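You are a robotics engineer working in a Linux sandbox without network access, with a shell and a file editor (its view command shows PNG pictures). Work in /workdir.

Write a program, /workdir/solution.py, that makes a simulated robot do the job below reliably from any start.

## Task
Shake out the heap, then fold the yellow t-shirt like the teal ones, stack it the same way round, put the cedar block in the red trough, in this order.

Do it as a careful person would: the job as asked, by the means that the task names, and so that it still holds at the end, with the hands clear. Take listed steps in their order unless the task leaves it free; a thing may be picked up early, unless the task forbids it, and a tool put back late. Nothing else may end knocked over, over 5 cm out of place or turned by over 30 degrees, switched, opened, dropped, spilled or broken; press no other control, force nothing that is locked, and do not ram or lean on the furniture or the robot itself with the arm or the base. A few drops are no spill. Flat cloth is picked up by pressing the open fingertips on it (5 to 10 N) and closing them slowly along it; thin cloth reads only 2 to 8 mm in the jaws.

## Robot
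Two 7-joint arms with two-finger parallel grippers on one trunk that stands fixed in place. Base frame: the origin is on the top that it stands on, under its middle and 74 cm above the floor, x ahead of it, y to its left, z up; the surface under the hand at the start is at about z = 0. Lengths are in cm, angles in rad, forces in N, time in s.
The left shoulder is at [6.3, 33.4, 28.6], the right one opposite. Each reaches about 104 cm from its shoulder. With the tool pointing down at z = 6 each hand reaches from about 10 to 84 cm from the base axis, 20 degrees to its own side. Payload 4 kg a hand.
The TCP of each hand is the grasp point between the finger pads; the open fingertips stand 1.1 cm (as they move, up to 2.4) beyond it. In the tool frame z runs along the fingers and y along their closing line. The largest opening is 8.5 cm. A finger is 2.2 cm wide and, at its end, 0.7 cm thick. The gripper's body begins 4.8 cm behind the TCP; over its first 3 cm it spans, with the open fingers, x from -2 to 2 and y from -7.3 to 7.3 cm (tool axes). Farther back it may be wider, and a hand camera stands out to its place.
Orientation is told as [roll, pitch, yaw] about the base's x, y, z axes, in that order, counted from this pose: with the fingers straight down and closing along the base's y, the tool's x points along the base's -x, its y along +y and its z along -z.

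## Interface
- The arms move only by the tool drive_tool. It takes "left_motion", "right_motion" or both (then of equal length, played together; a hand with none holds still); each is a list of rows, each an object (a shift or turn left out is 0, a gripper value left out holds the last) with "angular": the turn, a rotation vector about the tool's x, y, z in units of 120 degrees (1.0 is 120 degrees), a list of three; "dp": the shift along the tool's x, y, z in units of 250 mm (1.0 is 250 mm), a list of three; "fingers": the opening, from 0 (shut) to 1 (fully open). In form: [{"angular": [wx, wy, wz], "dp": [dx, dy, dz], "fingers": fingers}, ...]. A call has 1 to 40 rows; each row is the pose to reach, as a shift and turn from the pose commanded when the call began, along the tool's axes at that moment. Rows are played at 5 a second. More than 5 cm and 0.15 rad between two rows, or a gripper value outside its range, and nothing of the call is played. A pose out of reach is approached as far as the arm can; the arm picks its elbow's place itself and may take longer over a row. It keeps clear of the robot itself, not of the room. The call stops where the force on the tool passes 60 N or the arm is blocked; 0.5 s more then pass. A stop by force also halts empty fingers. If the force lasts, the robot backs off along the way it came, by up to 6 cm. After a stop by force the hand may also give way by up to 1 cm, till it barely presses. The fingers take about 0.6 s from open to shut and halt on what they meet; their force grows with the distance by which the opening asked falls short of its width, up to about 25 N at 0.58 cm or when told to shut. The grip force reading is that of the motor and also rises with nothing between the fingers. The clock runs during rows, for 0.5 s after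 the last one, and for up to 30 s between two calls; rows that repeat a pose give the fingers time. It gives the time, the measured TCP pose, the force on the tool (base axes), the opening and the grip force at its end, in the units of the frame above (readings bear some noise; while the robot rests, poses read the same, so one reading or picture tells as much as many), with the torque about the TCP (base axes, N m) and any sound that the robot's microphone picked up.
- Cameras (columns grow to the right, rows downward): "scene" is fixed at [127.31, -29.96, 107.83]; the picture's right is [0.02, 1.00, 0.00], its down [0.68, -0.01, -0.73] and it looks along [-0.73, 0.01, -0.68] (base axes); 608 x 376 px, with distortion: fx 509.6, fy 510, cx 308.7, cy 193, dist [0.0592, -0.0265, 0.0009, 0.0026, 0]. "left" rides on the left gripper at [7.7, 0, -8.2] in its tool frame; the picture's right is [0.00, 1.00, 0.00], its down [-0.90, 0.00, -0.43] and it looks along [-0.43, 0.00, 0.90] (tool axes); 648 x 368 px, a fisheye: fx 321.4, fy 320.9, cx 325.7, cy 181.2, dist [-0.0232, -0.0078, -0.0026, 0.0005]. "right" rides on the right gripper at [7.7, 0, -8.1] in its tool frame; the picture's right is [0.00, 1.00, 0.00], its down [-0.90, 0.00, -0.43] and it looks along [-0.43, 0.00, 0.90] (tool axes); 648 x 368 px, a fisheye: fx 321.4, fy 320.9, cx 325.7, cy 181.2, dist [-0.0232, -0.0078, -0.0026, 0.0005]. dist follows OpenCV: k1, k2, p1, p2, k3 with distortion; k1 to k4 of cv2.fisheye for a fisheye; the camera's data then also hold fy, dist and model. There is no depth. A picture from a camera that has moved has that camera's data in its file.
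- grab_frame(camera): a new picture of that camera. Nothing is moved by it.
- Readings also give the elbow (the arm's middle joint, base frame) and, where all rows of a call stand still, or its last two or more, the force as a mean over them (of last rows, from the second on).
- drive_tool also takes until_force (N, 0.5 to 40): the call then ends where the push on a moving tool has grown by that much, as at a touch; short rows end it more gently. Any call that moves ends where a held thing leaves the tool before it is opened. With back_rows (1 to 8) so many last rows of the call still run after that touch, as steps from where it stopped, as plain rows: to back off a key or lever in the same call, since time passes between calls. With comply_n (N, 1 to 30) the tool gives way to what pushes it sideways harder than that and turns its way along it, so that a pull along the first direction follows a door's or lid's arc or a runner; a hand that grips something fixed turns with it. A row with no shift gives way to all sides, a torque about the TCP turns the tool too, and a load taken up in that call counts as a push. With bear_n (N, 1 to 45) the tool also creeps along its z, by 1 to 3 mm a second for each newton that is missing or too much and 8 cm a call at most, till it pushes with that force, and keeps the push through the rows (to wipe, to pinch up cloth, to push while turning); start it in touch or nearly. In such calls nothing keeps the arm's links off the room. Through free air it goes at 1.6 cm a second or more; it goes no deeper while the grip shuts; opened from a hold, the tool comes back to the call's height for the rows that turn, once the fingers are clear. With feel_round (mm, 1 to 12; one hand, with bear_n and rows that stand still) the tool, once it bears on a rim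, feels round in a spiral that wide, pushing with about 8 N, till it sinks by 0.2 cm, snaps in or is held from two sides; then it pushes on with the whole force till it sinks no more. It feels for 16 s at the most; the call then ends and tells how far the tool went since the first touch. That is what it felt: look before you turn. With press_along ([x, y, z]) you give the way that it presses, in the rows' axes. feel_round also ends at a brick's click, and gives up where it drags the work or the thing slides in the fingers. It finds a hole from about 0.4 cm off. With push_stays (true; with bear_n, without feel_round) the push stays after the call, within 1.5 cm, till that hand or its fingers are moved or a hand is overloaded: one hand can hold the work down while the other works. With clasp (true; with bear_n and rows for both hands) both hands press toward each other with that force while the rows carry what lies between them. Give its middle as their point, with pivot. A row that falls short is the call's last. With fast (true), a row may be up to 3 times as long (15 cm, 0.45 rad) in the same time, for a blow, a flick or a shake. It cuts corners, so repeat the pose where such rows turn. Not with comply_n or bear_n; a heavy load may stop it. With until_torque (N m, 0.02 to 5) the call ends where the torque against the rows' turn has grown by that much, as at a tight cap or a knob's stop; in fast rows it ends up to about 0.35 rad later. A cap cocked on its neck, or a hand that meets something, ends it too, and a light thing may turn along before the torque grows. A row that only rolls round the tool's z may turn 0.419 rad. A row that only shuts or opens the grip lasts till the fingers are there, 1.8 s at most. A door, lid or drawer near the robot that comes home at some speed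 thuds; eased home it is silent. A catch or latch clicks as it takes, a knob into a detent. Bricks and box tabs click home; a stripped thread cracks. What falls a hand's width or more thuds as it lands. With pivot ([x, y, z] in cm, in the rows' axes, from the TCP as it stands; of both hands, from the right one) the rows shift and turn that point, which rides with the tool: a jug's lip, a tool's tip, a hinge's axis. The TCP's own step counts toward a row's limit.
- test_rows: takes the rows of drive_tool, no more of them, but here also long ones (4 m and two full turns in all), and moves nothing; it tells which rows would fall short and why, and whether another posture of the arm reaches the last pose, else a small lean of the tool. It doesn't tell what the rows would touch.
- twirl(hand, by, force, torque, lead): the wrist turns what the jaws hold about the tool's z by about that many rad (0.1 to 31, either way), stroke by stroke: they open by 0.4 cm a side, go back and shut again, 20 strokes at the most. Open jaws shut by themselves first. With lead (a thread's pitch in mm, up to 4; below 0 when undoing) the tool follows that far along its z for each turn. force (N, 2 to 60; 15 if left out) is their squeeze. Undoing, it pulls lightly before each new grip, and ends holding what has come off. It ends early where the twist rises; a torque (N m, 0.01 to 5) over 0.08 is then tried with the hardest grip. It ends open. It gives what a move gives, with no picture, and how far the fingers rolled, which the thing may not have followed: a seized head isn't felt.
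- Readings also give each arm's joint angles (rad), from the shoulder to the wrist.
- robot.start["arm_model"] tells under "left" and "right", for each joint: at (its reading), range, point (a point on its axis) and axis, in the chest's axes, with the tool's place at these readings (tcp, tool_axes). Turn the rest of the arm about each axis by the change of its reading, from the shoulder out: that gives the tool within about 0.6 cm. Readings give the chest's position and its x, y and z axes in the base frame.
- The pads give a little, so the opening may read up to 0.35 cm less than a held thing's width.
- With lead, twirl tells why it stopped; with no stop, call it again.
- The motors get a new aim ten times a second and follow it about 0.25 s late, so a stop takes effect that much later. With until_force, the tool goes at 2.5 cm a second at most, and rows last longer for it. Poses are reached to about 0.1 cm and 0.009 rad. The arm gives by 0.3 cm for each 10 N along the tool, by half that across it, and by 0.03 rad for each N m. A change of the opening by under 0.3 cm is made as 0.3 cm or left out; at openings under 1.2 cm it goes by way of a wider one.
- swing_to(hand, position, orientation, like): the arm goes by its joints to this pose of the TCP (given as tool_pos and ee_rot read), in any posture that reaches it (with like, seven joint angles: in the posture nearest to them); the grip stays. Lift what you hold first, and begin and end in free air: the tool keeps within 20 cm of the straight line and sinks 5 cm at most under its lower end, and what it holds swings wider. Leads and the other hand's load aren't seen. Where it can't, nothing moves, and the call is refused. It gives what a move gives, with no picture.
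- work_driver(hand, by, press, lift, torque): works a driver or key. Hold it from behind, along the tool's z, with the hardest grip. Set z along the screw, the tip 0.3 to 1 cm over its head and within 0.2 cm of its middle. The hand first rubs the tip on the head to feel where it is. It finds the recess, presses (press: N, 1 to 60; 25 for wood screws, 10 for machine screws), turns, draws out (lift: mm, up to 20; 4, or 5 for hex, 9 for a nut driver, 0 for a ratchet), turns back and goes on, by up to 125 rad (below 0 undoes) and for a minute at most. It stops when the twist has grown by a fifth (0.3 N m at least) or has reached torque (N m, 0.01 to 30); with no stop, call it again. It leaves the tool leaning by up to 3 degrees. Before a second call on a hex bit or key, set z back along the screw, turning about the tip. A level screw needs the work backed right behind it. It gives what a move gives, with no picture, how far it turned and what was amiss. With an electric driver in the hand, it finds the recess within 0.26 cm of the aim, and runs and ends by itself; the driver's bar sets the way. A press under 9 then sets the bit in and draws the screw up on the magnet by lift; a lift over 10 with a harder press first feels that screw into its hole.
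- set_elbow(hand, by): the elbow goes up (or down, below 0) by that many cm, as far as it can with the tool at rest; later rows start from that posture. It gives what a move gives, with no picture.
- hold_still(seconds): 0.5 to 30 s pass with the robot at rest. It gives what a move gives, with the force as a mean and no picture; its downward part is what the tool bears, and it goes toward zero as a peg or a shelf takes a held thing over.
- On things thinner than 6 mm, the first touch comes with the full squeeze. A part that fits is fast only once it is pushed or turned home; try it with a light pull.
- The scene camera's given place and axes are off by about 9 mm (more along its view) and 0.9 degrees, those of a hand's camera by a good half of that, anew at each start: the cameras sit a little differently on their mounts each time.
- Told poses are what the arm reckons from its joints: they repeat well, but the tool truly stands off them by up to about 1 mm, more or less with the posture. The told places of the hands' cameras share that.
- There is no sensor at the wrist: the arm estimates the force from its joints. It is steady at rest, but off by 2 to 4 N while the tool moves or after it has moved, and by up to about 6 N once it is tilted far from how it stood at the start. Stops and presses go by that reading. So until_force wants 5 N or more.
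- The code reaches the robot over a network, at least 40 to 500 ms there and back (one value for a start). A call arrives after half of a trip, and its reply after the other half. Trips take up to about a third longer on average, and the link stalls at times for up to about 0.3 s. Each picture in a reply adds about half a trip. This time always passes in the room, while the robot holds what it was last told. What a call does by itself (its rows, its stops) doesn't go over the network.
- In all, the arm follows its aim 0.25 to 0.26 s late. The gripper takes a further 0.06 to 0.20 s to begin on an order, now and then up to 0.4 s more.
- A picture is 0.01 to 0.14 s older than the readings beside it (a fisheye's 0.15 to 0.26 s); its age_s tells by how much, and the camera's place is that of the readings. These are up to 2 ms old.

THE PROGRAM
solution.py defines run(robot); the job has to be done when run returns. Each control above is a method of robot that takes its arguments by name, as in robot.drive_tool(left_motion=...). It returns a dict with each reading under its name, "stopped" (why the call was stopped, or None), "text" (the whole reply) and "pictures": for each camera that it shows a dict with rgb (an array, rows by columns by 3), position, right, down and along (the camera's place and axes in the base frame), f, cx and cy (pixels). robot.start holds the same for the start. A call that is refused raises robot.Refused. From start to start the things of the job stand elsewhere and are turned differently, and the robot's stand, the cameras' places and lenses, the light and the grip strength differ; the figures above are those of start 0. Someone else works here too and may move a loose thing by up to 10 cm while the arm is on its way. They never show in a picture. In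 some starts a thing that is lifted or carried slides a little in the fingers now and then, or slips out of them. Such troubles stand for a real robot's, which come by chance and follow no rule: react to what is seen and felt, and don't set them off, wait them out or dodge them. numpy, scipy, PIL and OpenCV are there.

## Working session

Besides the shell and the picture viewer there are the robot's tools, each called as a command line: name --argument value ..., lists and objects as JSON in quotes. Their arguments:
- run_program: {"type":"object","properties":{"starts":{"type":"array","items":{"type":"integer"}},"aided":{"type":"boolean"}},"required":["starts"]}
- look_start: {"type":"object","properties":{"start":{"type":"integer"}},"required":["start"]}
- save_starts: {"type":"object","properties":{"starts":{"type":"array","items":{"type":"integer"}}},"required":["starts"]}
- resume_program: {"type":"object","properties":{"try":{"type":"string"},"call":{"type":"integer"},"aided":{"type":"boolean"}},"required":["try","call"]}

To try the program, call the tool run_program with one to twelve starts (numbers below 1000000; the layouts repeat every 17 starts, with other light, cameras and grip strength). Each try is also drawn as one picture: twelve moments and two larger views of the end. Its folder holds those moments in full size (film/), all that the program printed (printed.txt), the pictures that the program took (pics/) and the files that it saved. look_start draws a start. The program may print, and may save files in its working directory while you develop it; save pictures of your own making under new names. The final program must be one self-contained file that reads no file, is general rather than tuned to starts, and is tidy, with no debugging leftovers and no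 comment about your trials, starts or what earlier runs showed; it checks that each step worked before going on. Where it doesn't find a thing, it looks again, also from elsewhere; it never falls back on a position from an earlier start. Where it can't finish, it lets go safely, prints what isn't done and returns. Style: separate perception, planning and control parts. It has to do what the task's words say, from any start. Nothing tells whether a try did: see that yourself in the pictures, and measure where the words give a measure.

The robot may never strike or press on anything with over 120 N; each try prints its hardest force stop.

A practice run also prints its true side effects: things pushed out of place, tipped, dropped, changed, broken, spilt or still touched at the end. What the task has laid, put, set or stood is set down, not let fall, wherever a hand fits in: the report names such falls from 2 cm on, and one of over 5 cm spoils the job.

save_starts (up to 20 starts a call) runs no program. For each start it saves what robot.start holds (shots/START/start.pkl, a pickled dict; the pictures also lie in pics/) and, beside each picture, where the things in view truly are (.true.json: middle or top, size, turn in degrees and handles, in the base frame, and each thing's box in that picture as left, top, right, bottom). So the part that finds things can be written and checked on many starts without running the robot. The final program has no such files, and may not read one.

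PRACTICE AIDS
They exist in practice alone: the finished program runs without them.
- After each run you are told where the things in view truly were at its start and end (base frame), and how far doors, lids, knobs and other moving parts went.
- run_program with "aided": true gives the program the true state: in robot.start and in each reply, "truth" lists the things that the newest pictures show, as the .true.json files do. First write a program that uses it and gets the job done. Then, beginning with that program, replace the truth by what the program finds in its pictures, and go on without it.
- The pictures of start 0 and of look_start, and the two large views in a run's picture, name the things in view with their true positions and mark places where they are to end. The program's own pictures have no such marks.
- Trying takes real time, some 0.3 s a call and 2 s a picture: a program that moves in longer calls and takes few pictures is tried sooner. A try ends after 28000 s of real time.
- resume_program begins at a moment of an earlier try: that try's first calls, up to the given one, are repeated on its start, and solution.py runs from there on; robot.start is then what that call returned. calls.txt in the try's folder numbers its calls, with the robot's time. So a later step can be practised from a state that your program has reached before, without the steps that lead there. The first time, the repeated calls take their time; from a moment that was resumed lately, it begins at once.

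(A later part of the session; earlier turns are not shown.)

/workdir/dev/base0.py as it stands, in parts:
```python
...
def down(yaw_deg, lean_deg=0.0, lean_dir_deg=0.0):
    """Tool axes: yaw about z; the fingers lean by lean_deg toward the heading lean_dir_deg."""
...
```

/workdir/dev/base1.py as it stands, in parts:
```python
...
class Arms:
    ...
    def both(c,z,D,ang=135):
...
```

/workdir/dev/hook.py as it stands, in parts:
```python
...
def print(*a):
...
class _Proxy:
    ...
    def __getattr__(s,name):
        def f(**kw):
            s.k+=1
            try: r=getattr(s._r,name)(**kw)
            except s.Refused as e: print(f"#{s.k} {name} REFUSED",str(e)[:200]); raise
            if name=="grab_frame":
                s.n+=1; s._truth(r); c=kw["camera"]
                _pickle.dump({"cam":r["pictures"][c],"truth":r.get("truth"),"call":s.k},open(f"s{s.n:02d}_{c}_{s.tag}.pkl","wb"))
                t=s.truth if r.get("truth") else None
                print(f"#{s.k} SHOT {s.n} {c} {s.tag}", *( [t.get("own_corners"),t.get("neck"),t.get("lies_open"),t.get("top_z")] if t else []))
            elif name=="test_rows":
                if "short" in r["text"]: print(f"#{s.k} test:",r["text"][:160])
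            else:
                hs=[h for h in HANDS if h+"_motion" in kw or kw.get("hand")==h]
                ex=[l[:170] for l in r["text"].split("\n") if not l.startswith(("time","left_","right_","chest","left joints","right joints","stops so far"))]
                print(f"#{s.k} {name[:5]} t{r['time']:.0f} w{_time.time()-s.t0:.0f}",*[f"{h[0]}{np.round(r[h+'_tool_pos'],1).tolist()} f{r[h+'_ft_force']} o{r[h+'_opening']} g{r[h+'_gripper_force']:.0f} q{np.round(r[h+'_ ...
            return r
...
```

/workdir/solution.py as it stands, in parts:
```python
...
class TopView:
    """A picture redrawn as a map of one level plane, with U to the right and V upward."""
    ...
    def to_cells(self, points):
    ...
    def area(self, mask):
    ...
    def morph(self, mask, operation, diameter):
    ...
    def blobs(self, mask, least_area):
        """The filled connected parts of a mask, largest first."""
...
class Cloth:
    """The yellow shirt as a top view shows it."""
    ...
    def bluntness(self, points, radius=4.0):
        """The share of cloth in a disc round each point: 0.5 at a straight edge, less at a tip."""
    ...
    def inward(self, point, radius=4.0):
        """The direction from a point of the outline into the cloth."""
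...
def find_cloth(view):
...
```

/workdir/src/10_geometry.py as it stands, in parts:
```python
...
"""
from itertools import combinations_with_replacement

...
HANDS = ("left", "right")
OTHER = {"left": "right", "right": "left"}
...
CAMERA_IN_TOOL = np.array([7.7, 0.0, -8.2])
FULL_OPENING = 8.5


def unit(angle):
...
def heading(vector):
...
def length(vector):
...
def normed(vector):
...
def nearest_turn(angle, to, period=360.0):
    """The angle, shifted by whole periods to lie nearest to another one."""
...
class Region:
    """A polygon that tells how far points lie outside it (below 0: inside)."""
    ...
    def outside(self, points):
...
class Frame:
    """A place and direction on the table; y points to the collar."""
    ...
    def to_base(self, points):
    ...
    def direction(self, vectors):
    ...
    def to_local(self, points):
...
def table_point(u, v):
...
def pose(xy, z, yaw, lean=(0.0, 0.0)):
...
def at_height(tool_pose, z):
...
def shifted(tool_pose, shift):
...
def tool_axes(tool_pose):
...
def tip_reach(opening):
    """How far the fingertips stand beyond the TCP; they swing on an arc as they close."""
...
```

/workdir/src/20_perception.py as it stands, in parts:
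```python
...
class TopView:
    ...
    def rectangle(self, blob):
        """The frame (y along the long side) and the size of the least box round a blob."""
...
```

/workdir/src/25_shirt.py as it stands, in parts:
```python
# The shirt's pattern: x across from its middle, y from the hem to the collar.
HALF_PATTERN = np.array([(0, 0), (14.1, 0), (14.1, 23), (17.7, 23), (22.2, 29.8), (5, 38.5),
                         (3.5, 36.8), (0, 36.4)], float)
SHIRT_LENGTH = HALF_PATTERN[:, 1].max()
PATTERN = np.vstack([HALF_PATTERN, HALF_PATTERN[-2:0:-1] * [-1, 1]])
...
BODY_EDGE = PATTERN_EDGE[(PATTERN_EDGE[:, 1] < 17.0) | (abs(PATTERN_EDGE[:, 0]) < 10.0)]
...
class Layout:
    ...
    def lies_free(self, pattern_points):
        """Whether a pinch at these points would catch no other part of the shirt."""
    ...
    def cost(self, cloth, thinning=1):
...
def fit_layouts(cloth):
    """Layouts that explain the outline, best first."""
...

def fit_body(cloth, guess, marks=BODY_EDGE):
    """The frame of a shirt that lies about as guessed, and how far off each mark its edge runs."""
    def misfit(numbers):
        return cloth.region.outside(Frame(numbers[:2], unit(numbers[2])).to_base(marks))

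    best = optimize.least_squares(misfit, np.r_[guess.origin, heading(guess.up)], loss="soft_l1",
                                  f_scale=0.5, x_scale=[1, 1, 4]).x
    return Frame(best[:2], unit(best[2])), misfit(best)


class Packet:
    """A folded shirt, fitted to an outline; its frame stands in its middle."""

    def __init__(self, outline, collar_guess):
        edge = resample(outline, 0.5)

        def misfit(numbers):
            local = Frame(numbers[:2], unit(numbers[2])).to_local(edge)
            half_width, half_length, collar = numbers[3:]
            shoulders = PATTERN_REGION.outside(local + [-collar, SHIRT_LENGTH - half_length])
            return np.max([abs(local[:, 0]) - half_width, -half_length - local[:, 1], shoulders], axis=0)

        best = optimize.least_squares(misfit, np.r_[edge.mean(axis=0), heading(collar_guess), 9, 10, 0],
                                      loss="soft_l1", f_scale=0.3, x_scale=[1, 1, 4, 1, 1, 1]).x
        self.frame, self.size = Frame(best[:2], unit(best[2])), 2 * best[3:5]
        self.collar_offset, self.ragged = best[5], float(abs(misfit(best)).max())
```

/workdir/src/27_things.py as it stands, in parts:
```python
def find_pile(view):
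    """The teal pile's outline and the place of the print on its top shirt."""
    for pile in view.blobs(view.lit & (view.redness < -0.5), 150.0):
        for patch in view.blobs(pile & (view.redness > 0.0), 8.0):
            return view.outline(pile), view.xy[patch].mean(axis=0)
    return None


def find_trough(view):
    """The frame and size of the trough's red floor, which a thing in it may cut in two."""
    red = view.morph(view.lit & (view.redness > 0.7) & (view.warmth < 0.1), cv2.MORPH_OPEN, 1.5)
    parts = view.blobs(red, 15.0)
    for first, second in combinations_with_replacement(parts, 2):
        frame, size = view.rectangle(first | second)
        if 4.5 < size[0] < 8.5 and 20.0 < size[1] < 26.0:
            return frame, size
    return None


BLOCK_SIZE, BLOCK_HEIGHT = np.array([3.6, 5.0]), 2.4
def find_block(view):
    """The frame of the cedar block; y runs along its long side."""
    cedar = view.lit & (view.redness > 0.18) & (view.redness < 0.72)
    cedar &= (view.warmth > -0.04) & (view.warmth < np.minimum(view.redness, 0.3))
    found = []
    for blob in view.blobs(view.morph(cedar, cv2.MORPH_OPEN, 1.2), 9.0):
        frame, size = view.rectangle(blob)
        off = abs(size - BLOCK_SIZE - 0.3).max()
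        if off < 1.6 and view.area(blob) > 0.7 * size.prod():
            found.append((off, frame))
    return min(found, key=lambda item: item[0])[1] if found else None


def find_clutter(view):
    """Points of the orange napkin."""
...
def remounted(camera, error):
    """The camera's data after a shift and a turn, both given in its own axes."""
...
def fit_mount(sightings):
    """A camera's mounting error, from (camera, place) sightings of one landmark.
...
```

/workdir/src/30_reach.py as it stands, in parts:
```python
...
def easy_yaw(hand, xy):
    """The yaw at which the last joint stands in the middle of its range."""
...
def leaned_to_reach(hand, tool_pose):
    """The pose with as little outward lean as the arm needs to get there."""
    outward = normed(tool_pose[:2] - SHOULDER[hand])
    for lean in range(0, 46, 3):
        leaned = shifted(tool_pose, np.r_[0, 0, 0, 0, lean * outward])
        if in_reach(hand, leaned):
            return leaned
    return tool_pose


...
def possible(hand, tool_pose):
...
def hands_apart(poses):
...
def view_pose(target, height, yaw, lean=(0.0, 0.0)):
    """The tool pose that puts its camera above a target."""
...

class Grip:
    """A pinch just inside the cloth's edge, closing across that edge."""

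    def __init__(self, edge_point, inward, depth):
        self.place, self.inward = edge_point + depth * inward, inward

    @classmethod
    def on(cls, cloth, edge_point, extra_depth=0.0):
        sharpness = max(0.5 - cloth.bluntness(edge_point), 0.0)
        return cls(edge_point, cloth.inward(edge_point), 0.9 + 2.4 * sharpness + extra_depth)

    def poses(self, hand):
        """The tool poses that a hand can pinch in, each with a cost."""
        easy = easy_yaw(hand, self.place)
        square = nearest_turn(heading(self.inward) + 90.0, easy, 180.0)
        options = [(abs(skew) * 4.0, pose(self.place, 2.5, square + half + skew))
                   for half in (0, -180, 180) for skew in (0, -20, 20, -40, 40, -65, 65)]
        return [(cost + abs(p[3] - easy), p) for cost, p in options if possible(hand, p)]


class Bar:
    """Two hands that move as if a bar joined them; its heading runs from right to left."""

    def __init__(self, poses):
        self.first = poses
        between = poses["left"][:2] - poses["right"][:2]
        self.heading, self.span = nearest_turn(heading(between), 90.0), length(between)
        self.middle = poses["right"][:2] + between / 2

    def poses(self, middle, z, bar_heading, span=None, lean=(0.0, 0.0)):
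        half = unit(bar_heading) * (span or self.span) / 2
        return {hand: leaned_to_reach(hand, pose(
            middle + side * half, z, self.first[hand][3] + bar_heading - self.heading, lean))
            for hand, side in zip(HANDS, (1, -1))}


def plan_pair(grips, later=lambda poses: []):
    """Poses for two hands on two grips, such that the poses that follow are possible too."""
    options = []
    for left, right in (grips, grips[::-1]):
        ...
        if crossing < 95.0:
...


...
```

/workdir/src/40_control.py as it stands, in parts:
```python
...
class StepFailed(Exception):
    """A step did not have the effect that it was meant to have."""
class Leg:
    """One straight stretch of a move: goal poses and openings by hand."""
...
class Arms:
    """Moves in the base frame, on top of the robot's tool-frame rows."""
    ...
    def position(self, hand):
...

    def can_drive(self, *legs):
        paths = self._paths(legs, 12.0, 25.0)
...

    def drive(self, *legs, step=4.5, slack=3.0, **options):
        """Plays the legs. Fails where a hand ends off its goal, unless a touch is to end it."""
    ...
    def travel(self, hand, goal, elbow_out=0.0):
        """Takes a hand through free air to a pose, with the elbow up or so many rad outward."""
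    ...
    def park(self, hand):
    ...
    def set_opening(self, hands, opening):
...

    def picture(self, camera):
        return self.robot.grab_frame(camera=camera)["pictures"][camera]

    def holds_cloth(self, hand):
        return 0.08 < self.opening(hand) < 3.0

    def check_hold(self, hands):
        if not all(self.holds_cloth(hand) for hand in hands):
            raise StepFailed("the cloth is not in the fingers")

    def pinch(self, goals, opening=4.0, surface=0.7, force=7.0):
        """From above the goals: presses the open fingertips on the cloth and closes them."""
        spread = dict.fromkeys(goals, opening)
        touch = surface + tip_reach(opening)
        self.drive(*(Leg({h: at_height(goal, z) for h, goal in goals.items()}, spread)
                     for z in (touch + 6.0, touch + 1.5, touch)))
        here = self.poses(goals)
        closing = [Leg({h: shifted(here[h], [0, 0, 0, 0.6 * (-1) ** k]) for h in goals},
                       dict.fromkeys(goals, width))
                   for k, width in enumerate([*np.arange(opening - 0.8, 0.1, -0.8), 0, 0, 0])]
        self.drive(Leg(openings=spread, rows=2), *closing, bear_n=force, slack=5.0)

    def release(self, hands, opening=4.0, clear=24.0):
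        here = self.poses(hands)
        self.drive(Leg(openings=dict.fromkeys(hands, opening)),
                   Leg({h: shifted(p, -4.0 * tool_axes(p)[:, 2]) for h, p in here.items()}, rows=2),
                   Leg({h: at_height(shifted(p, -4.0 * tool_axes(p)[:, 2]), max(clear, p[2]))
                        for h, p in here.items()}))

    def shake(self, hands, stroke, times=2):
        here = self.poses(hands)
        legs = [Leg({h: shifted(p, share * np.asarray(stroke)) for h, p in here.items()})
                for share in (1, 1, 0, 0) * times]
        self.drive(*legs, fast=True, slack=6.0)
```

View /workdir/dev/m0.png

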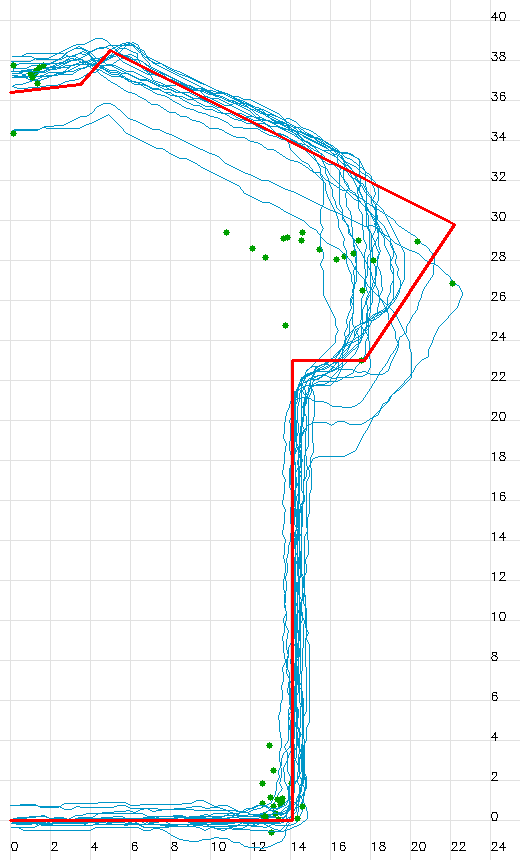

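```bash
cd /workdir && python3 - <<'EOF'
p='/workdir/src/25_shirt.py'; s=open(p).read()
a=s.index("HALF_PATTERN = "); b=s.index("SHIRT_LENGTH =")
s=s[:a]+'''HALF_PATTERN = np.array([(0, 0), (14.3, 0), (14.3, 22), (17.7, 23), (22, 29.8), (14, 34.3),
                         (4.7, 38.5), (2.5, 37.6), (0, 37.4)], float)
'''+s[b:]
a=s.index("def fit_body"); b=s.index("class Packet")
s=s[:a]+'''def fit_body(cloth, layout):
    """A flat shirt's frame, from the hem's middle to the collar's, and its edges' worst misfit."""
    def misfit(numbers):
        marks = BODY_EDGE + np.outer(BODY_EDGE[:, 1] > 30.0, [numbers[3], 0.0])
        return cloth.region.outside(Frame(numbers[:2], unit(numbers[2])).to_base(marks))

    belly, chest = layout.to_base([(0, 10), (0, 20)])
    best = optimize.least_squares(misfit, np.r_[2 * belly - chest, heading(chest - belly), 0.0],
                                  loss="soft_l1", f_scale=0.5, x_scale=[1, 1, 4, 1]).x
    collar = Frame(best[:2], unit(best[2])).direction([best[3], SHIRT_LENGTH])
    return Frame(best[:2], collar), max(np.percentile(abs(misfit(best)), 96), abs(best[3]) / 1.5)


'''+s[b:]
s=s.replace('''        best = optimize.least_squares(misfit, np.r_[edge.mean(axis=0), heading(collar_guess), 9, 10, 0],
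                                      loss="soft_l1", f_scale=0.3, x_scale=[1, 1, 4, 1, 1, 1]).x
''','''        best = optimize.least_squares(lambda numbers: np.r_[misfit(numbers), 0.3 * numbers[5]],
                                      np.r_[edge.mean(axis=0), heading(collar_guess), 9, 10, 0],
                                      loss="soft_l1", f_scale=0.5, x_scale=[1, 1, 4, 1, 1, 1]).x
''')
open(p,'w').write(s)
p='/workdir/src/27_things.py'; s=open(p).read()
a=s.index("def find_pile"); b=s.index("def find_trough")
s='''def find_pile(view):
    """The outline of the teal pile."""
    piles = view.blobs(view.lit & (view.redness < -0.5), 100.0)
    return view.outline(piles[0]) if piles else None


def find_pile_print(view):
    """The place of the red print on the top teal shirt."""
    for pile in view.blobs(view.lit & (view.redness < -0.5), 100.0):
        for patch in view.blobs(pile & (view.redness > 0.0), 8.0):
            return view.xy[patch].mean(axis=0)
    return None


'''+s[b:]
a=s.index("    cedar = view.lit"); b=s.index("    return min(found")
s=s[:a]+'''    brown = view.lit & (view.redness < 0.72) & (view.warmth > -0.08)
    brown &= view.warmth < np.minimum(view.redness, 0.3)
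    found = []
    for least_redness in (0.1, 0.14, 0.18, 0.23):
        cedar = view.morph(brown & (view.redness > least_redness), cv2.MORPH_OPEN, 1.2)
        for blob in view.blobs(cedar, 9.0):
            frame, size = view.rectangle(blob)
            off = abs(size - BLOCK_SIZE).max() + 4.0 * (1.0 - view.area(blob) / size.prod())
            if off < 2.0 and np.percentile(view.redness[blob], 80) > 0.2:
                found.append((off, frame))
'''+s[b:]
open(p,'w').write(s)
p='/workdir/src/30_reach.py'; s=open(p).read()
s=s.replace('''    for lean in range(0, 46, 3):
''','''    for lean in sorted(range(-24, 46, 3), key=abs):
''').replace("as little outward lean as","as little more lean as")
s=s[:s.index("class Grip")]+'''class Tray:
    """The tray with the pile in it, as far as it is in the way of a pinch on the table."""

    def __init__(self, pile, pile_top, trough, trough_size):
        self.pile, self.pile_top, self.trough = pile, pile_top, trough
        ends = [pile.frame.to_base(SQUARE * pile.size), trough.to_base(SQUARE * trough_size)]
        local = trough.to_local(np.vstack(ends))
        low, high = local.min(axis=0) - 0.8, local.max(axis=0) + 0.8
        self.region = Region(trough.to_base((low + high) / 2 + SQUARE * (high - low)))


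class Grip:
    """A pinch just inside the cloth's edge, closing across that edge."""

    def __init__(self, edge_point, inward, depth):
        self.place, self.inward = edge_point + depth * inward, inward

    @classmethod
    def on(cls, cloth, edge_point, depth=0.9):
        sharpness = max(0.5 - cloth.bluntness(edge_point), 0.0)
        return cls(edge_point, cloth.inward(edge_point), depth + 2.4 * sharpness)

    def poses(self, hand, tray):
        """The tool poses that a hand can pinch in, each with a cost."""
        if tray.region.outside([self.place])[0] < 3.0:
            return []
        easy = easy_yaw(hand, self.place)
        square = nearest_turn(heading(self.inward) + 90.0, easy, 180.0)
        options = [(abs(skew) * 6.0, pose(self.place, 2.5, square + half + skew))
                   for half in (0, -180, 180) for skew in (0, -20, 20, -40, 40, -65, 65)]
        return [(cost + abs(p[3] - easy), p) for cost, p in options if possible(hand, p)]


class Pinch:
    """The grips and the tool poses of one hand or of both."""

    def __init__(self, grips, poses):
        self.grips, self.poses = grips, poses


'''+s[s.index("class Bar"):s.index("def plan_pair")]+'''def plan_pair(grips, tray, later):
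    """A pinch of two grips by both hands such that the poses that follow it are possible too."""
    options = []
    for left, right in (grips, grips[::-1]):
        crossing = abs(nearest_turn(heading(left.place - right.place), 90.0) - 90.0)
        if crossing < 95.0:
            options += [(crossing + a + b, Pinch({"left": left, "right": right}, {"left": p, "right": q}))
                        for a, p in left.poses("left", tray) for b, q in right.poses("right", tray)]
    for _, pinch in sorted(options, key=lambda option: option[0]):
        if hands_apart(pinch.poses) and all(
                hands_apart(then) and all(possible(hand, then[hand]) for hand in HANDS)
                for then in later(pinch)):
            return pinch
    return None


'''
open(p,'w').write(s)
p='/workdir/src/10_geometry.py'; s=open(p).read()
s=s.replace("FULL_OPENING = 8.5\n","FULL_OPENING = 8.5\nSQUARE = np.array([(-0.5, -0.5), (0.5, -0.5), (0.5, 0.5), (-0.5, 0.5)])\n"); open(p,'w').write(s)
EOF
cat > src/32_plans.py <<'EOF'
class Runway:
    """A line along which cloth that hangs so far below the hands is drawn onto the table."""

    def __init__(self, end, direction, drop, lean=0.0):
        self.direction, self.drop = direction, drop
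        self.bar_heading = nearest_turn(heading(direction) + 90.0, 90.0, 180.0)
        self.stations = [(end - (drop - 1.0) * direction, drop + 2.0, 0.0 * direction),
                         (end - 5.0 * direction, 6.0, -lean * direction),
                         (end, 3.0, -lean * direction)]

    def poses(self, bar, span=None):
        return [bar.poses(xy, z, self.bar_heading, span, lean) for xy, z, lean in self.stations]


# The shirt is folded face down, lying where both hands reach all of it.
WORK_MIDDLE, HEM_PLACE, HEMWARD = table_point(27, 23), table_point(44.5, 29.5), unit(-25.0)
ONE_HAND_WAY = {"left": Runway(table_point(6, 22), -U, 42.0),
                "right": Runway(table_point(53, 27), U, 48.0)}
WIDE_WAY = Runway(table_point(30, 38), V, 34.0)
TURN_OVER_WAY = Runway(table_point(22.5, 40), V, 39.0)

# Places on the pattern by which two hands can hold the shirt spread out.
Hold = namedtuple("Hold", "marks at_corners way")
HOLDS = {"shoulders": Hold([(-11.5, 35.4), (11.5, 35.4)], False,
                           Runway(HEM_PLACE - 34.5 * HEMWARD, -HEMWARD, 36.0)),
         "hem": Hold([(-14.3, 0), (14.3, 0)], True, Runway(HEM_PLACE - HEMWARD, HEMWARD, 37.0, 20.0)),
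         "one side": Hold([(14.3, 0), (18.5, 29)], True, TURN_OVER_WAY),
         "other side": Hold([(-14.3, 0), (-18.5, 29)], True, TURN_OVER_WAY),
         "sleeves": Hold([(-22, 29.8), (22, 29.8)], True, WIDE_WAY)}
Spread = namedtuple("Spread", "name pinch way widest")


def tips_toward(cloth, direction):
    """The outline's points, those first that stand out most in a direction."""
    return cloth.edge[np.argsort(10.0 * cloth.bluntness(cloth.edge) - cloth.edge @ direction)]


def plan_hang(cloth, tray, direction):
    """One hand's pinch of a tip of the cloth."""
    for tip in tips_toward(cloth, direction):
        grip = Grip.on(cloth, tip, 1.2)
        for hand in ("right", "left"):
            options = grip.poses(hand, tray)
            if options:
                return Pinch({hand: grip}, {hand: min(options, key=lambda option: option[0])[1]})
    return None


def plan_spread(name, grips, tray, way, widest):
    pinch = plan_pair(grips, tray, lambda option: way.poses(Bar(option.poses))[::-2])
    return pinch and Spread(name, pinch, way, widest)


def plan_stretch(cloth, tray):
    """A spread by both ends of a long bundle."""
    grips = [Grip.on(cloth, tips_toward(cloth, side * U)[0], 1.2) for side in (1, -1)]
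    return plan_spread("ends", grips, tray, WIDE_WAY, 50.0)


def plan_hold(cloth, layout, tray, name):
    hold, grips = HOLDS[name], []
    if not layout.lies_free(hold.marks).all():
        return None
    for place in layout.to_base(hold.marks):
        distance = length(cloth.edge - place)
        nearest = np.argmin(distance + 14.0 * hold.at_corners * cloth.bluntness(cloth.edge))
        if distance[nearest] > 4.5:
            return None
        grips.append(Grip.on(cloth, cloth.edge[nearest]))
    widest = length(np.subtract(*hold.marks)) + 6.0 if cloth.area > 750.0 else 50.0
    return plan_spread(name, grips, tray, hold.way, None if cloth.area > FLAT_AREA else widest)


def holds_to_try(cloth, layout, last):
    """The holds that bring a shirt nearer to lying flat and face down, best first."""
    names = list(HOLDS)
    belly, chest = layout.to_base([(0, 10), (0, 20)])
    if cloth.area > FLAT_AREA and cloth.print_place is not None and (belly - chest) @ HEMWARD > 8.0:
        near_side = min(names[2:4], key=lambda name: layout.to_base(HOLDS[name].marks).sum(axis=0) @ V)
        names.insert(0, near_side)
    return [name for name in names if name != last]


FLAT_AREA = 1000.0
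FOLD_OPENING, FOLD_BITE = 3.2, 2.5
HALF_WIDTH_AT_HEM, HALF_WIDTH_AT_CHEST, CROSS_FOLD = 8.2, 8.6, 18.0
SIDE_LEAN = 25.0


class Fold:
    """Two hands carry an edge over in an arc, each to its mirror place across the crease."""

    def __init__(self, pinch, radii, arch, lean, landing):
        self.pinch, self.radii, self.arch, self.lean, self.landing = pinch, radii, arch, lean, landing

    def poses(self, progress):
        over, up = (1.0 - np.cos(np.pi * progress)) / 2, np.sin(np.pi * progress)
        poses = {}
        for hand, grip in self.pinch.grips.items():
            radius = self.radii[grip]
            poses[hand] = leaned_to_reach(hand, pose(
                grip.place + (FOLD_OPENING / 2 + 2 * radius * over) * grip.inward,
                2.7 + (self.landing - 2.7) * over + max(self.arch * radius, 3.0) * up,
                self.pinch.poses[hand][3], -self.lean * progress * grip.inward))
        return poses


def plan_fold(cloth, shirt, tray, crease, outward, **style):
    """Folds what lies outward of two points of a crease, all given in the shirt's frame."""
    outward, radii = shirt.direction(outward), {}
    for point in shirt.to_base(crease):
        reach = cloth.reach(point, outward)
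        grip = Grip(point + reach * outward, -outward, FOLD_BITE - FOLD_OPENING / 2)
        radii[grip] = reach - FOLD_BITE
    if min(radii.values()) < 1.0:
        return None
    pinch = plan_pair(list(radii), tray, lambda option: [
        Fold(option, radii, **style).poses(progress) for progress in (1.0, 0.5)])
    return pinch and Fold(pinch, radii, **style)


def plan_side_fold(cloth, shirt, tray, side):
    crease = [(side * HALF_WIDTH_AT_HEM, 2.2), (side * HALF_WIDTH_AT_CHEST, 28.5)]
    return plan_fold(cloth, shirt, tray, crease, (side, 0), arch=0.75, lean=SIDE_LEAN, landing=3.4)


def plan_cross_fold(cloth, shirt, tray):
    crease = [(side * 6.9, CROSS_FOLD) for side in (1, -1)]
    return plan_fold(cloth, shirt, tray, crease, (0, 1), arch=0.78, lean=0.0, landing=3.6)


def side_is_folded(cloth, shirt, side):
    edge = [cloth.reach(shirt.to_base((0, y)), side * shirt.across) for y in range(2, 35, 2)]
    return 7.0 < min(edge) and max(edge) < 10.5


CARRY_ROW, CARRY_TILT, CARRY_DEPTH = 1.5, 20.0, 0.8


def carry_poses(frame, span, z, back_lean):
    """Both hands at the sides of a packet, leaning so that the left arm reaches the pile."""
    return {hand: pose(frame.to_base((-side * span / 2, CARRY_ROW)), z,
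                       nearest_turn(heading(frame.up), 0.0) + 180.0,
                       frame.direction((side * CARRY_TILT, -back_lean)))
            for hand, side in zip(HANDS, (1, -1))}


def plan_block_grasp(block, clutter, tray):
    """The pose and the width at which the fingers have most room round the block."""
    options = []
    for width, closing, bonus in zip(BLOCK_SIZE, (block.across, block.up), (0.0, 0.3)):
        fingers = block.origin + np.outer([-1, 1], closing) * (width / 2 + 2.0)
        room = min(tray.region.outside(fingers).min(), 3.0,
                   length(fingers[:, None] - clutter).min(initial=9.0))
        away = heading(block.origin - tray.pile.frame.origin) + 180.0
        yaw = nearest_turn(heading(closing) + 90.0, away, 180.0)
        grasp = pose(block.origin, 0.5 + tip_reach(width), nearest_turn(yaw, easy_yaw("right", block.origin)))
        options.append((room + bonus + 9.0 * possible("right", grasp), grasp, width))
    return max(options, key=lambda option: option[0])[1:]


EOF
python3 - <<'EOF'
p='/workdir/src/10_geometry.py'; s=open(p).read()
s=s.replace('from itertools','from collections import namedtuple\nfrom itertools'); open(p,'w').write(s)
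p='/workdir/src/40_control.py'; s=open(p).read()
s=s[:s.index("    def can_drive")]+s[s.index("    def drive("):]
s=s[:s.index("    def picture(")]+'''    def holds_cloth(self, hand):
        return 0.08 < self.opening(hand) < 2.2

    def check_hold(self, hands):
        if not all(self.holds_cloth(hand) for hand in hands):
            raise StepFailed("the cloth is not in the fingers")

    def pinch(self, goals, opening, surface=0.7, force=7.0, slides=None):
        """Presses the open fingertips on the cloth and closes them, sliding so far meanwhile."""
        spread = dict.fromkeys(goals, opening)
        touch = surface + tip_reach(opening)
        self.drive(*(Leg({h: at_height(goal, z) for h, goal in goals.items()}, spread)
                     for z in (touch + 5.0, touch + 1.5, touch)))
        here, closing = self.poses(goals), []
        widths = np.linspace(opening, 0.0, int(round(opening / 0.8)) + 1)[1:]
        for row, width in enumerate([*widths, 0.0, 0.0]):
            # The slight turn keeps a row from waiting for the fingers.
            closing.append(Leg({h: shifted(here[h], np.r_[
                (1.0 - width / opening) * (slides[h] if slides else np.zeros(2)), 0, 0.6 * (-1) ** row])
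                for h in goals}, dict.fromkeys(goals, width)))
        self.drive(Leg(openings=spread, rows=2), *closing, bear_n=force, slack=5.0)

    def release(self, hands, opening=3.2, clear=20.0):
        backed = {h: shifted(p, -4.0 * tool_axes(p)[:, 2]) for h, p in self.poses(hands).items()}
        raised = {h: pose(p[:2], max(clear, p[2]), p[3], p[4:]) for h, p in backed.items()}
        self.drive(Leg(openings=dict.fromkeys(hands, opening)), Leg(backed, rows=2), Leg(raised),
                   slack=10.0)


class Eyes:
    """Takes the pictures. The right hand's camera does the measuring."""

    # Yaw, lean and the landmark's place in the tool frame, for finding the camera's mount.
    SIGHTS = ((150, (10, -6), (0, 0, 34)), (60, (0, 0), (2, -14, 20)), (15, (0, -18), (0, 0, 13)),
              (70, (-20, 0), (-2, 8, 16)), (150, (0, 0), (-2, 16, 28)), (150, (0, 0), (2, -16, 20)),
              (230, (10, 18), (0, 0, 12)), (240, (-6, 12), (-2, 16, 34)), (295, (-14, 10), (1, 0, 24)))

    def __init__(self, arms):
        self.arms, self.mount = arms, np.zeros(6)

    def view(self, camera, centre, half_size, z):
        picture = self.arms.robot.grab_frame(camera=camera)["pictures"][camera]
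        return TopView(remounted(picture, self.mount) if camera == "right" else picture,
                       centre, half_size, z)

    def look_down(self, target, height, z, half_size=26.0, hand="right", yaw=None):
        """The top view from a hand's camera straight above a target."""
        yaw = easy_yaw(hand, target) if yaw is None else yaw
        self.arms.travel(hand, leaned_to_reach(hand, view_pose(target, height, yaw, -18.0 * unit(yaw))))
        self.arms.set_opening([hand], FULL_OPENING)
        return self.view(hand, target, half_size, z)

    def search(self, find, z):
        """Looks over the whole table, from one place after another, and yields what is found."""
        for target in (None, table_point(30, 24), table_point(64, 0), table_point(62, 28)):
            found = find(self.view("scene", table_point(40, 13), (48, 40), z) if target is None
                         else self.look_down(target, 50.0, z, 38.0))
            if found is not None:
                yield found

    def calibrate(self, near):
        """Finds the right camera's mount from the pile's print; gives that print's place."""
        landmark, sightings = np.r_[near, 4.5], []
        for yaw, lean, in_tool in self.SIGHTS:
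            sight = pose((0, 0), 0, yaw, lean)
            sight[:3] = landmark - tool_axes(sight) @ in_tool
            if possible("right", sight):
                self.arms.travel("right", sight)
                view = self.view("right", landmark[:2], 22.0, landmark[2])
                place = find_pile_print(view)
                if place is not None:
                    landmark = np.r_[place, landmark[2]]
                    sightings.append((view.camera, landmark))
        if len(sightings) >= 6:
            mount, landmark, misfit = fit_mount(sightings)
            if misfit < 1.0:
                self.mount = mount
                return landmark
        return None

    def tray(self, near, pile_top):
        for turn in (0, 60, -60):
            view = self.look_down(near + 4.0 * V, 46.0, pile_top - 0.8, 30.0,
                                  yaw=easy_yaw("right", near) + turn)
            outline, mark = find_pile(view), find_pile_print(view)
            trough = find_trough(TopView(view.camera, near, 34.0, 1.1))
            if mark is not None and trough:
                return Tray(Packet(outline, outline.mean(axis=0) - mark), pile_top, *trough)
        raise StepFailed("the pile and the trough are not in view")

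    def cloth(self, z=0.7):
        """The shirt in the work area, or else from close above wherever it lies."""
        self.arms.park("left")
        cloth = find_cloth(self.look_down(table_point(27, 23), 56.0, z, (42.0, 34.0), yaw=225.0))
        if cloth and cloth.centre @ V > 8.0 and abs(cloth.centre @ U - 28.0) < 22.0:
            return cloth
        return self.heap()

    def heap(self):
        for rough in self.search(find_cloth, 3.0):
            hand = "left" if rough.centre @ U < 40.0 else "right"
            self.arms.park(OTHER[hand])
            yaw = 180.0 if rough.centre[0] < 25.0 else easy_yaw(hand, rough.centre)
            hover = pose(rough.centre + [max(21.0 - rough.centre[0], 0.0), 2.0], 30.0, yaw)
            self.arms.travel(hand, leaned_to_reach(hand, hover))
            self.arms.set_opening([hand], FULL_OPENING)
            cloth = find_cloth(self.view(hand, rough.centre, 28.0, 1.5))
            if cloth:
                return cloth
        raise StepFailed("the yellow shirt is not in view")


'''
open(p,'w').write(s)
EOF
cat > src/45_moves.py <<'EOF'
def take(arms, pinch, opening=3.2, slide=0.0):
    """Pinches the cloth; a hand that comes up empty tries again, deeper in."""
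    for hand in HANDS:
        if hand not in pinch.poses:
            arms.park(hand)
    for hand in sorted(pinch.poses, reverse=True):
        arms.travel(hand, at_height(pinch.poses[hand], 18.0))
    hands = list(pinch.poses)
    for deeper in (0.0, 0.8, 1.8):
        arms.pinch({h: shifted(pinch.poses[h], deeper * pinch.grips[h].inward) for h in hands},
                   opening, slides={h: slide * pinch.grips[h].inward for h in hands})
        hands = [hand for hand in hands if not arms.holds_cloth(hand)]
        if not hands:
            return
        arms.drive(Leg({h: at_height(p, 8.0) for h, p in arms.poses(hands).items()}))
    raise StepFailed("the pinch caught no cloth")


def shake_and_lay(arms, hand):
    """Lets the shirt hang from one hand, shakes it and draws it out along the table."""
    way, here = ONE_HAND_WAY[hand], arms.pose(hand)
    top, *descent = [leaned_to_reach(hand, pose(xy, z, easy_yaw(hand, xy))) for xy, z, _ in way.stations]
    lifted = shifted(at_height(here, max(26.0, here[2])), 6.0 * normed(WORK_MIDDLE - here[:2]))
    arms.drive(Leg({hand: lifted}), Leg({hand: top}))
    arms.check_hold([hand])
    shake(arms, {hand: top}, {hand: shifted(top, np.r_[10.0 * way.direction, -2.0])}, 3)
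    arms.drive(*(Leg({hand: goal}) for goal in descent))
    arms.release([hand], 4.0)


def shake(arms, here, there, times):
    arms.drive(*[Leg(poses) for poses in (there, there, here, here)] * times, fast=True, slack=6.0)
    arms.check_hold(here)


def spread_out(arms, spread):
    """Lifts the shirt in both hands, pulls it taut, shakes it and lays it down."""
    take(arms, spread.pinch)
    bar, way = Bar(arms.poses(HANDS)), spread.way
    height, span = way.drop + 5.0, bar.span
    arms.drive(*(Leg(bar.poses(bar.middle + (WORK_MIDDLE - bar.middle) * t, 12.0 + (height - 12.0) * t ** 0.7,
                               bar.heading + (way.bar_heading - bar.heading) * t))
                 for t in np.linspace(0, 1, 5)))
    arms.check_hold(HANDS)
    if spread.widest:
        arms.drive(Leg(bar.poses(WORK_MIDDLE, height, way.bar_heading, spread.widest)),
                   until_force=5, step=1.0)
        span = length(arms.position("left") - arms.position("right")) - 1.6
    taut = bar.poses(WORK_MIDDLE, height, way.bar_heading, span)
    arms.drive(Leg(taut))
    shake(arms, taut, bar.poses(WORK_MIDDLE - 9.0 * way.direction, height - 3.0, way.bar_heading, span), 2)
    arms.drive(*(Leg(poses) for poses in way.poses(bar, span)))
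    arms.release(HANDS)


def fold_over(arms, fold):
    if fold is None:
        raise StepFailed("the edge to be folded is out of reach")
    take(arms, fold.pinch, FOLD_OPENING, FOLD_OPENING / 2)
    arms.drive(*(Leg(fold.poses(progress)) for progress in np.linspace(0.1, 1.0, 10)), step=3.0)
    arms.release(HANDS, 2.5)


def carry_to_pile(arms, packet, tray):
    span = packet.size[0] - 2 * CARRY_DEPTH
    above = carry_poses(packet.frame, span, 18.0, 18.0)
    arms.travel("right", above["right"], elbow_out=0.8)
    arms.travel("left", above["left"])
    arms.pinch(above, 4.8, surface=1.4, force=8.0)
    arms.check_hold(HANDS)
    span = length(arms.position("left") - arms.position("right")) - 1.2
    arms.drive(Leg(carry_poses(packet.frame, span, 20.0, 18.0)), step=3.0)
    arms.check_hold(HANDS)
    goal = tray.pile.frame
    arms.drive(Leg(carry_poses(goal, span, 20.0, 28.0)), step=3.0)
    arms.check_hold(HANDS)
    arms.drive(Leg(carry_poses(goal, span, tray.pile_top + 3.3, 28.0)), step=1.5, slack=1.5)
    arms.release(HANDS, 4.8)
    arms.drive(Leg({"left": pose(WORK_MIDDLE, 30.0, arms.pose("left")[3])}))
    arms.park("left")


def let_go(arms):
    """After a failed step: lays down what the hands still hold and lifts them clear."""
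    holding = [h for h in HANDS if arms.holds_cloth(h) and arms.position(h)[2] > 6.0]
    for hand in HANDS:
        if hand not in holding[-1:]:
            arms.release([hand], FULL_OPENING if arms.opening(hand) > 3.0 else 4.0)
    for hand in holding[-1:]:
        arms.park(OTHER[hand])
        shake_and_lay(arms, hand)


def move_block(arms, grasp, width, tray):
    """From above the block: grips it, carries it low round the stack and sets it in the trough."""
    hand, trough = "right", tray.trough
    arms.drive(Leg({hand: at_height(grasp, 6.0)}, {hand: width + 2.4}, rows=3))
    arms.drive(Leg({hand: grasp}), until_force=10, step=1.0)
    if arms.position(hand)[2] > grasp[2] + 0.8:
        raise StepFailed("the fingers met something above the block")
    arms.drive(Leg(openings={hand: 0.0}))
    if abs(arms.opening(hand) - width) > 0.7:
        raise StepFailed("the block is not in the fingers")
    along = trough.up * np.sign((grasp[:2] - trough.origin) @ trough.up)
    yaw = nearest_turn(heading(trough.origin - tray.pile.frame.origin) + 180.0, easy_yaw(hand, trough.origin))
    yaw, height = nearest_turn(heading(along) + 90.0, yaw, 180.0), grasp[2] + 4.5
    arms.drive(Leg({hand: at_height(grasp, height)}), Leg({hand: pose(trough.origin + 14.0 * along, height, yaw)}),
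               Leg({hand: pose(trough.origin, height - 1.0, yaw)}), step=2.5)
    if abs(arms.opening(hand) - width) > 0.7:
        raise StepFailed("the block has left the fingers")
    arms.drive(Leg({hand: pose(trough.origin, grasp[2], yaw)}), until_force=6, step=0.5)
    arms.release([hand], width + 2.0)


EOF
cat > src/50_task.py <<'EOF'
# ======================================================================================
# The job
# ======================================================================================

class Job:
    """The steps of the task; each looks at its result before the next one begins."""

    def __init__(self, robot):
        self.arms = Arms(robot)
        self.eyes, self.tray = Eyes(self.arms), None
        self.moves_left = 26

    def study_tray(self):
        for outline in self.eyes.search(find_pile, 4.0):
            landmark = self.eyes.calibrate(outline.mean(axis=0))
            if landmark is not None:
                self.tray = self.eyes.tray(landmark[:2], landmark[2])
                return
        raise StepFailed("the teal pile is not in view")

    def recover(self, failure):
        print("Trying again:", failure)
        for _ in range(2):
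            try:
                return let_go(self.arms)
            except StepFailed:
                pass
        self.arms.release(HANDS, 4.0)

    def hang(self, cloth, direction):
        """Shakes the shirt out by a tip; gives the direction in which its lowest tip now lies."""
        pinch = plan_hang(cloth, self.tray, direction)
        if pinch is None:
            raise StepFailed("no edge of the shirt is in reach")
        take(self.arms, pinch, 3.4)
        hand, = pinch.poses
        shake_and_lay(self.arms, hand)
        return -ONE_HAND_WAY[hand].direction

    def lay_flat(self, cloth=None):
        """Shakes and spreads the shirt till it lies flat, face down, where it can be folded."""
        last, tail, hangs, spreads = None, None, 0, 0
        while self.moves_left > 0:
            self.moves_left -= 1
            try:
                cloth = cloth or self.eyes.cloth()
                layout, spread = recognise(cloth), None
                shirt = layout and foldable_frame(cloth, layout, self.tray, spreads)
                if shirt:
                    return cloth, shirt
                if layout and spreads < (9 if cloth.area > FLAT_AREA else 4):
                    plans = (plan_hold(cloth, layout, self.tray, name)
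                             for name in holds_to_try(cloth, layout, last))
                    spread = next(filter(None, plans), None)
                if not spread and hangs >= (2 if np.ptp(cloth.edge @ U) > 41.0 else 3):
                    spread = plan_stretch(cloth, self.tray)
                if spread:
                    last, tail, hangs, spreads = spread.name, -spread.way.direction, 0, spreads + 1
                    spread_out(self.arms, spread)
                else:
                    last, hangs, spreads = None, hangs + 1, 0
                    tail = self.hang(cloth, 0.3 * normed(WORK_MIDDLE - cloth.centre) if tail is None else tail)
            except StepFailed as failure:
                self.recover(failure)
                tail, hangs = unit(137.0 * self.moves_left), 0
            cloth = None
        raise StepFailed("the shirt does not come to lie flat")

    def fold(self, cloth, shirt):
        """Folds both sides in and the collar end over the hem."""
        for side in (1, -1):
            fold_over(self.arms, plan_side_fold(cloth, shirt, self.tray, side))
            cloth = self.eyes.cloth()
            if not side_is_folded(cloth, shirt, side):
                raise StepFailed("a side fold is crooked")
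        fold_over(self.arms, plan_cross_fold(cloth, shirt, self.tray))
        return Packet(self.eyes.cloth(1.5).edge, -shirt.up)

    def stack(self, packet):
        self.tray = self.eyes.tray(self.tray.pile.frame.origin, self.tray.pile_top)
        carry_to_pile(self.arms, packet, self.tray)
        pile = self.tray.pile.frame
        cloth = find_cloth(self.eyes.look_down(pile.origin, 40.0, self.tray.pile_top + 1.5))
        return Packet(cloth.edge, pile.up)

    def find_block(self):
        for rough in self.eyes.search(find_block, BLOCK_HEIGHT / 2):
            for turn in (0, 70, -70):
                view = self.eyes.look_down(rough.origin, 28.0, BLOCK_HEIGHT, 16.0,
                                           yaw=easy_yaw("right", rough.origin) + turn)
                block = find_block(view)
                if block:
                    return block, find_clutter(view)
        raise StepFailed("the cedar block is not in view")

    def put_block(self):
        block, clutter = self.find_block()
        grasp, width = plan_block_grasp(block, clutter, self.tray)
        self.arms.travel("right", at_height(grasp, 13.0))
        again = find_block(self.eyes.view("right", block.origin, 16.0, BLOCK_HEIGHT / 2))
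        if again and length(again.origin - block.origin) > 1.1:
            raise StepFailed("the block has been moved")
        move_block(self.arms, grasp, width, self.tray)
        block = find_block(self.eyes.look_down(self.tray.trough.origin, 30.0, BLOCK_HEIGHT + 0.4))
        if not block or (abs(self.tray.trough.to_local(block.origin)) > (2.0, 10.0)).any():
            raise StepFailed("the block is not in the trough")


def run(robot):
    job = Job(robot)
    job.study_tray()
    cloth = job.eyes.heap()
    while True:
        flat, cloth = job.lay_flat(cloth), None
        try:
            job.stack(job.fold(*flat))
            break
        except StepFailed as failure:
            job.recover(failure)
    job.put_block()
EOF
python3 - <<'EOF'
p='/workdir/src/25_shirt.py'; s=open(p).read()
s=s.replace("def fit_body",'''def recognise(cloth):
    """The layout that the shirt lies in, unless it is too crumpled to tell."""
    layouts = fit_layouts(cloth) if cloth.area > 560.0 else []
    return layouts[0] if layouts and layouts[0].cost(cloth) < (0.8 if cloth.area > 850.0 else 0.5) else None


def fit_body''')
open(p,'w').write(s)
p='/workdir/src/32_plans.py'; s=open(p).read()
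s=s.replace("def side_is_folded",'''def foldable_frame(cloth, layout, tray, tries):
    """The shirt's frame if it lies flat, face down and in reach; many tries make it less fussy."""
    if cloth.area < FLAT_AREA or cloth.print_place is not None:
        return None
    shirt, misfit = fit_body(cloth, layout)
    sleeves = min(cloth.reach(shirt.to_base((0, 28.5)), side * shirt.across) for side in (1, -1))
    ease = 0.2 * max(tries - 3, 0)
    if misfit > 1.2 + ease or sleeves < 16.0 - ease or shirt.up @ HEMWARD > -0.9:
        return None
    return shirt if all(plan_side_fold(cloth, shirt, tray, side) for side in (1, -1)) else None


def side_is_folded''')
open(p,'w').write(s)
EOF
cat > dev/b.sh <<'EOF'
#!/bin/bash
cd /workdir; cat src/[1-5]*.py dev/trace.py "$@" dev/hook.py > solution.py; python3 -c "import ast;ast.parse(open('solution.py').read())"; python3 -m pyflakes solution.py 2>/dev/null | head; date
EOF
cat > dev/trace.py <<'EOF'

# ---- development tracing ----
_G={}
def _r(x): return np.round(x,1).tolist()
def _wrap(name,before=None,after=None,owner=None):
    f=getattr(owner,name) if owner else globals()[name]
    def g(*a,**k):
        if before: before(*a,**k)
        r=f(*a,**k)
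        if after: after(r,*a,**k)
        return r
    if owner: setattr(owner,name,g)
    else: globals()[name]=g
def _tag(t): _G["robot"].tag=t.replace(" ","")
def _mark(arms,pinch,*a,**k):
    with open(_G["robot"].last+".txt","a") as f:
        for p in pinch.poses.values(): _b.print(*p[:2],file=f)
_wrap("__init__",after=lambda r,s,robot:_G.update(robot=robot,job=s),owner=Job)
_wrap("take",before=_mark,after=lambda r,arms,p,*a,**k:print("took",[arms.opening(h) for h in p.poses]))
_wrap("shake_and_lay",before=lambda a,h:(print("DO hang"),_tag("hang")))
_wrap("spread_out",before=lambda a,s:(print("DO",s.name),_tag(s.name)))
_wrap("fold_over",before=lambda a,f:(print("DO fold"),_tag("fold")))
_wrap("carry_to_pile",before=lambda *a:(print("DO carry"),_tag("stack")))
_wrap("tray",before=lambda *a:_tag("tray"),after=lambda r,s,*a:print("MOUNT",np.round(s.mount,2).tolist(),_r(r.pile.frame.origin),_r(r.pile_top)),owner=Eyes)
_wrap("put_block",before=lambda *a:(print("DO block"),_tag("block")),owner=Job)
_wrap("recognise",after=lambda r,c:print("SEE",round(c.area),r and round(float(r.cost(c)),2),"up" if c.print_place is not None else ""))
_wrap("fit_body",after=lambda r,c,l:print("BODY",_r(r[1]),_r([c.reach(r[0].to_base((0,28.5)),s*r[0].across) for s in (1,-1)]),_r([r[0].origin@U,r[0].origin@V,heading(r[0].up)])))
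_wrap("side_is_folded",after=lambda r,c,F,s:print("SIDE",r,_r([c.reach(F.to_base((0,y)),s*F.across) for y in range(2,35,4)])))
_wrap("__init__",after=lambda r,s,*a:print("PACKET",_r(s.frame.origin),_r(heading(s.frame.up)),_r(s.size),_r(s.collar_offset),_r(s.ragged)),owner=Packet)
EOF
python3 - <<'EOF'
p='/workdir/dev/hook.py'; s=open(p).read()
s=s.replace('''_pickle.dump({"cam":r["pictures"][c],"truth":r.get("truth"),"call":s.k},open(f"s{s.n:02d}_{c}_{s.tag}.pkl","wb"))''','''s.last=f"s{s.n:02d}_{c}_{s.tag}"; cam=r["pictures"][c]
                _pickle.dump({"cam":remounted(cam,_G["job"].eyes.mount) if c=="right" and "job" in _G else cam,"truth":r.get("truth"),"call":s.k},open(s.last+".pkl","wb"))''')
open(p,'w').write(s)
EOF
cat > dev/v1.py <<'EOF'
import os as _os
_K=int(_os.getcwd().split("start")[-1]) if "start" in _os.getcwd() else 0
FOLD_OPENING,FOLD_BITE,SIDE_LEAN=[(3.2,2.5,25),(2.4,1.8,25),(3.2,2.2,45)][_K%3]
EOF
dev/b.sh dev/v1.py
cat > dev/t6.py <<'EOF'
import pickle,glob,time
exec(open('/workdir/solution.py').read().split('# ---- development tracing')[0])
M=pickle.load(open('/workdir/dev/mounts.pkl','rb'))
for d,(e,T) in M.items():
    cams=[remounted(pickle.load(open(f,'rb'))['cam'],e) for f in sorted(glob.glob(d+'/s*.pkl'))]; p=T['folded teal t-shirt']; b=T['cedar block']
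    v=TopView(cams[9],p['centre'][:2],28,3.6); ol=find_pile(v); P=Packet(ol,ol.mean(0)-find_pile_print(v)); G=Frame(p['centre'][:2],unit(p['yaw']+90))
    tray=Tray(P,4.4,*find_trough(TopView(cams[9],p['centre'][:2],34,1.1)))
    v=TopView(cams[10],b['centre'][:2],16,1.2); B=find_block(v); g,w=plan_block_grasp(B,find_clutter(v),tray)
    print(d[-2:],G.to_local(P.frame.origin).round(1),round(heading(P.frame.up)-heading(G.up),1),P.size.round(1),round(P.collar_offset,1),round(P.ragged,1),length(B.origin-b['centre'][:2]).round(2),g[3].round(),w,end=' ')
    v=TopView(cams[9],table_point(27,23),(42,34),.7); F=Frame(HEM_PLACE,-HEMWARD); m=cv2.fillPoly(np.zeros(v.lit.shape,'u1'),[v.to_cells(F.to_base(PATTERN)).astype('i4')],1)>0
    t=time.time(); C=Cloth(v,m,m&False); L=recognise(C); print(bool(foldable_frame(C,L,tray,0)),[int(bool(plan_hold(C,L,tray,n))) for n in HOLDS],bool(plan_cross_fold(C,F,tray)),round(time.time()-t,1))
for f in (plan_side_fold(C,F,tray,1),plan_side_fold(C,F,tray,-1),plan_cross_fold(C,F,tray)): print(f and [np.round([p[:2]@U,p[:2]@V,*p[2:]]).tolist() for p in [*f.pinch.poses.values(),*f.poses(1).values()]])
print(sum(bool(find_block(TopView(pickle.load(open(f,'rb'))["pictures"]["scene"],table_point(40,13),(48,40),1.2))) for f in glob.glob('/workdir/shots/*/start.pkl')))
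EOF
python3 dev/t6.py
```

```text
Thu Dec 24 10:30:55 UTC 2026
t0 [0.1 0. ] -0.3 [16.3 18.7] 0.2 0.7 0.25 175.0 3.6 True [1, 1, 0, 0, 0] True 0.8
t1 [ 0.2 -0.1] -0.5 [16.3 18.7] 0.4 0.8 0.19 205.0 5.0 True [1, 1, 0, 0, 0] True 0.7
10 [-0.1  0. ] 0.0 [16.3 19. ] 1.2 1.2 0.53 108.0 3.6 True [1, 1, 0, 0, 0] True 0.7
11 [-0.  0.] -0.8 [16.5 18.9] 0.0 0.9 0.35 212.0 5.0 True [1, 1, 0, 0, 0] True 0.7
13 [0. 0.] -0.8 [16.4 18.7] 0.2 0.8 0.6 67.0 5.0 True [1, 1, 0, 0, 0] True 0.7
15 [ 0.1 -0.1] -0.7 [16.3 18.7] 0.1 0.8 0.6 82.0 5.0 True [1, 1, 0, 0, 0] True 0.7
t2 [ 0.2 -0.1] -0.6 [16.4 18.9] 0.2 0.8 0.23 220.0 5.0 True [1, 1, 0, 0, 0] True 0.7
t7 [0.1 0.1] -0.8 [16.3 18.9] 0.6 0.9 0.44 193.0 5.0 True [1, 1, 0, 0, 0] True 0.8
[[11.0, 39.0, 2.0, 155.0, 0.0, 0.0], [38.0, 42.0, 2.0, 335.0, 0.0, 0.0], [18.0, 18.0, 3.0, 155.0, 11.0, 23.0], [41.0, 33.0, 3.0, 335.0, 11.0, 23.0]]
[[25.0, 0.0, 2.0, 155.0, 0.0, 0.0], [47.0, 16.0, 2.0, 155.0, 0.0, 0.0], [17.0, 21.0, 3.0, 155.0, -11.0, -23.0], [44.0, 24.0, 3.0, 155.0, -11.0, -23.0]]
[[7.0, 23.0, 2.0, 245.0, 0.0, 0.0], [12.0, 10.0, 2.0, 105.0, 0.0, 0.0], [41.0, 36.0, 4.0, 245.0, 0.0, 0.0], [46.0, 23.0, 4.0, 105.0, 0.0, 0.0]]
17
```

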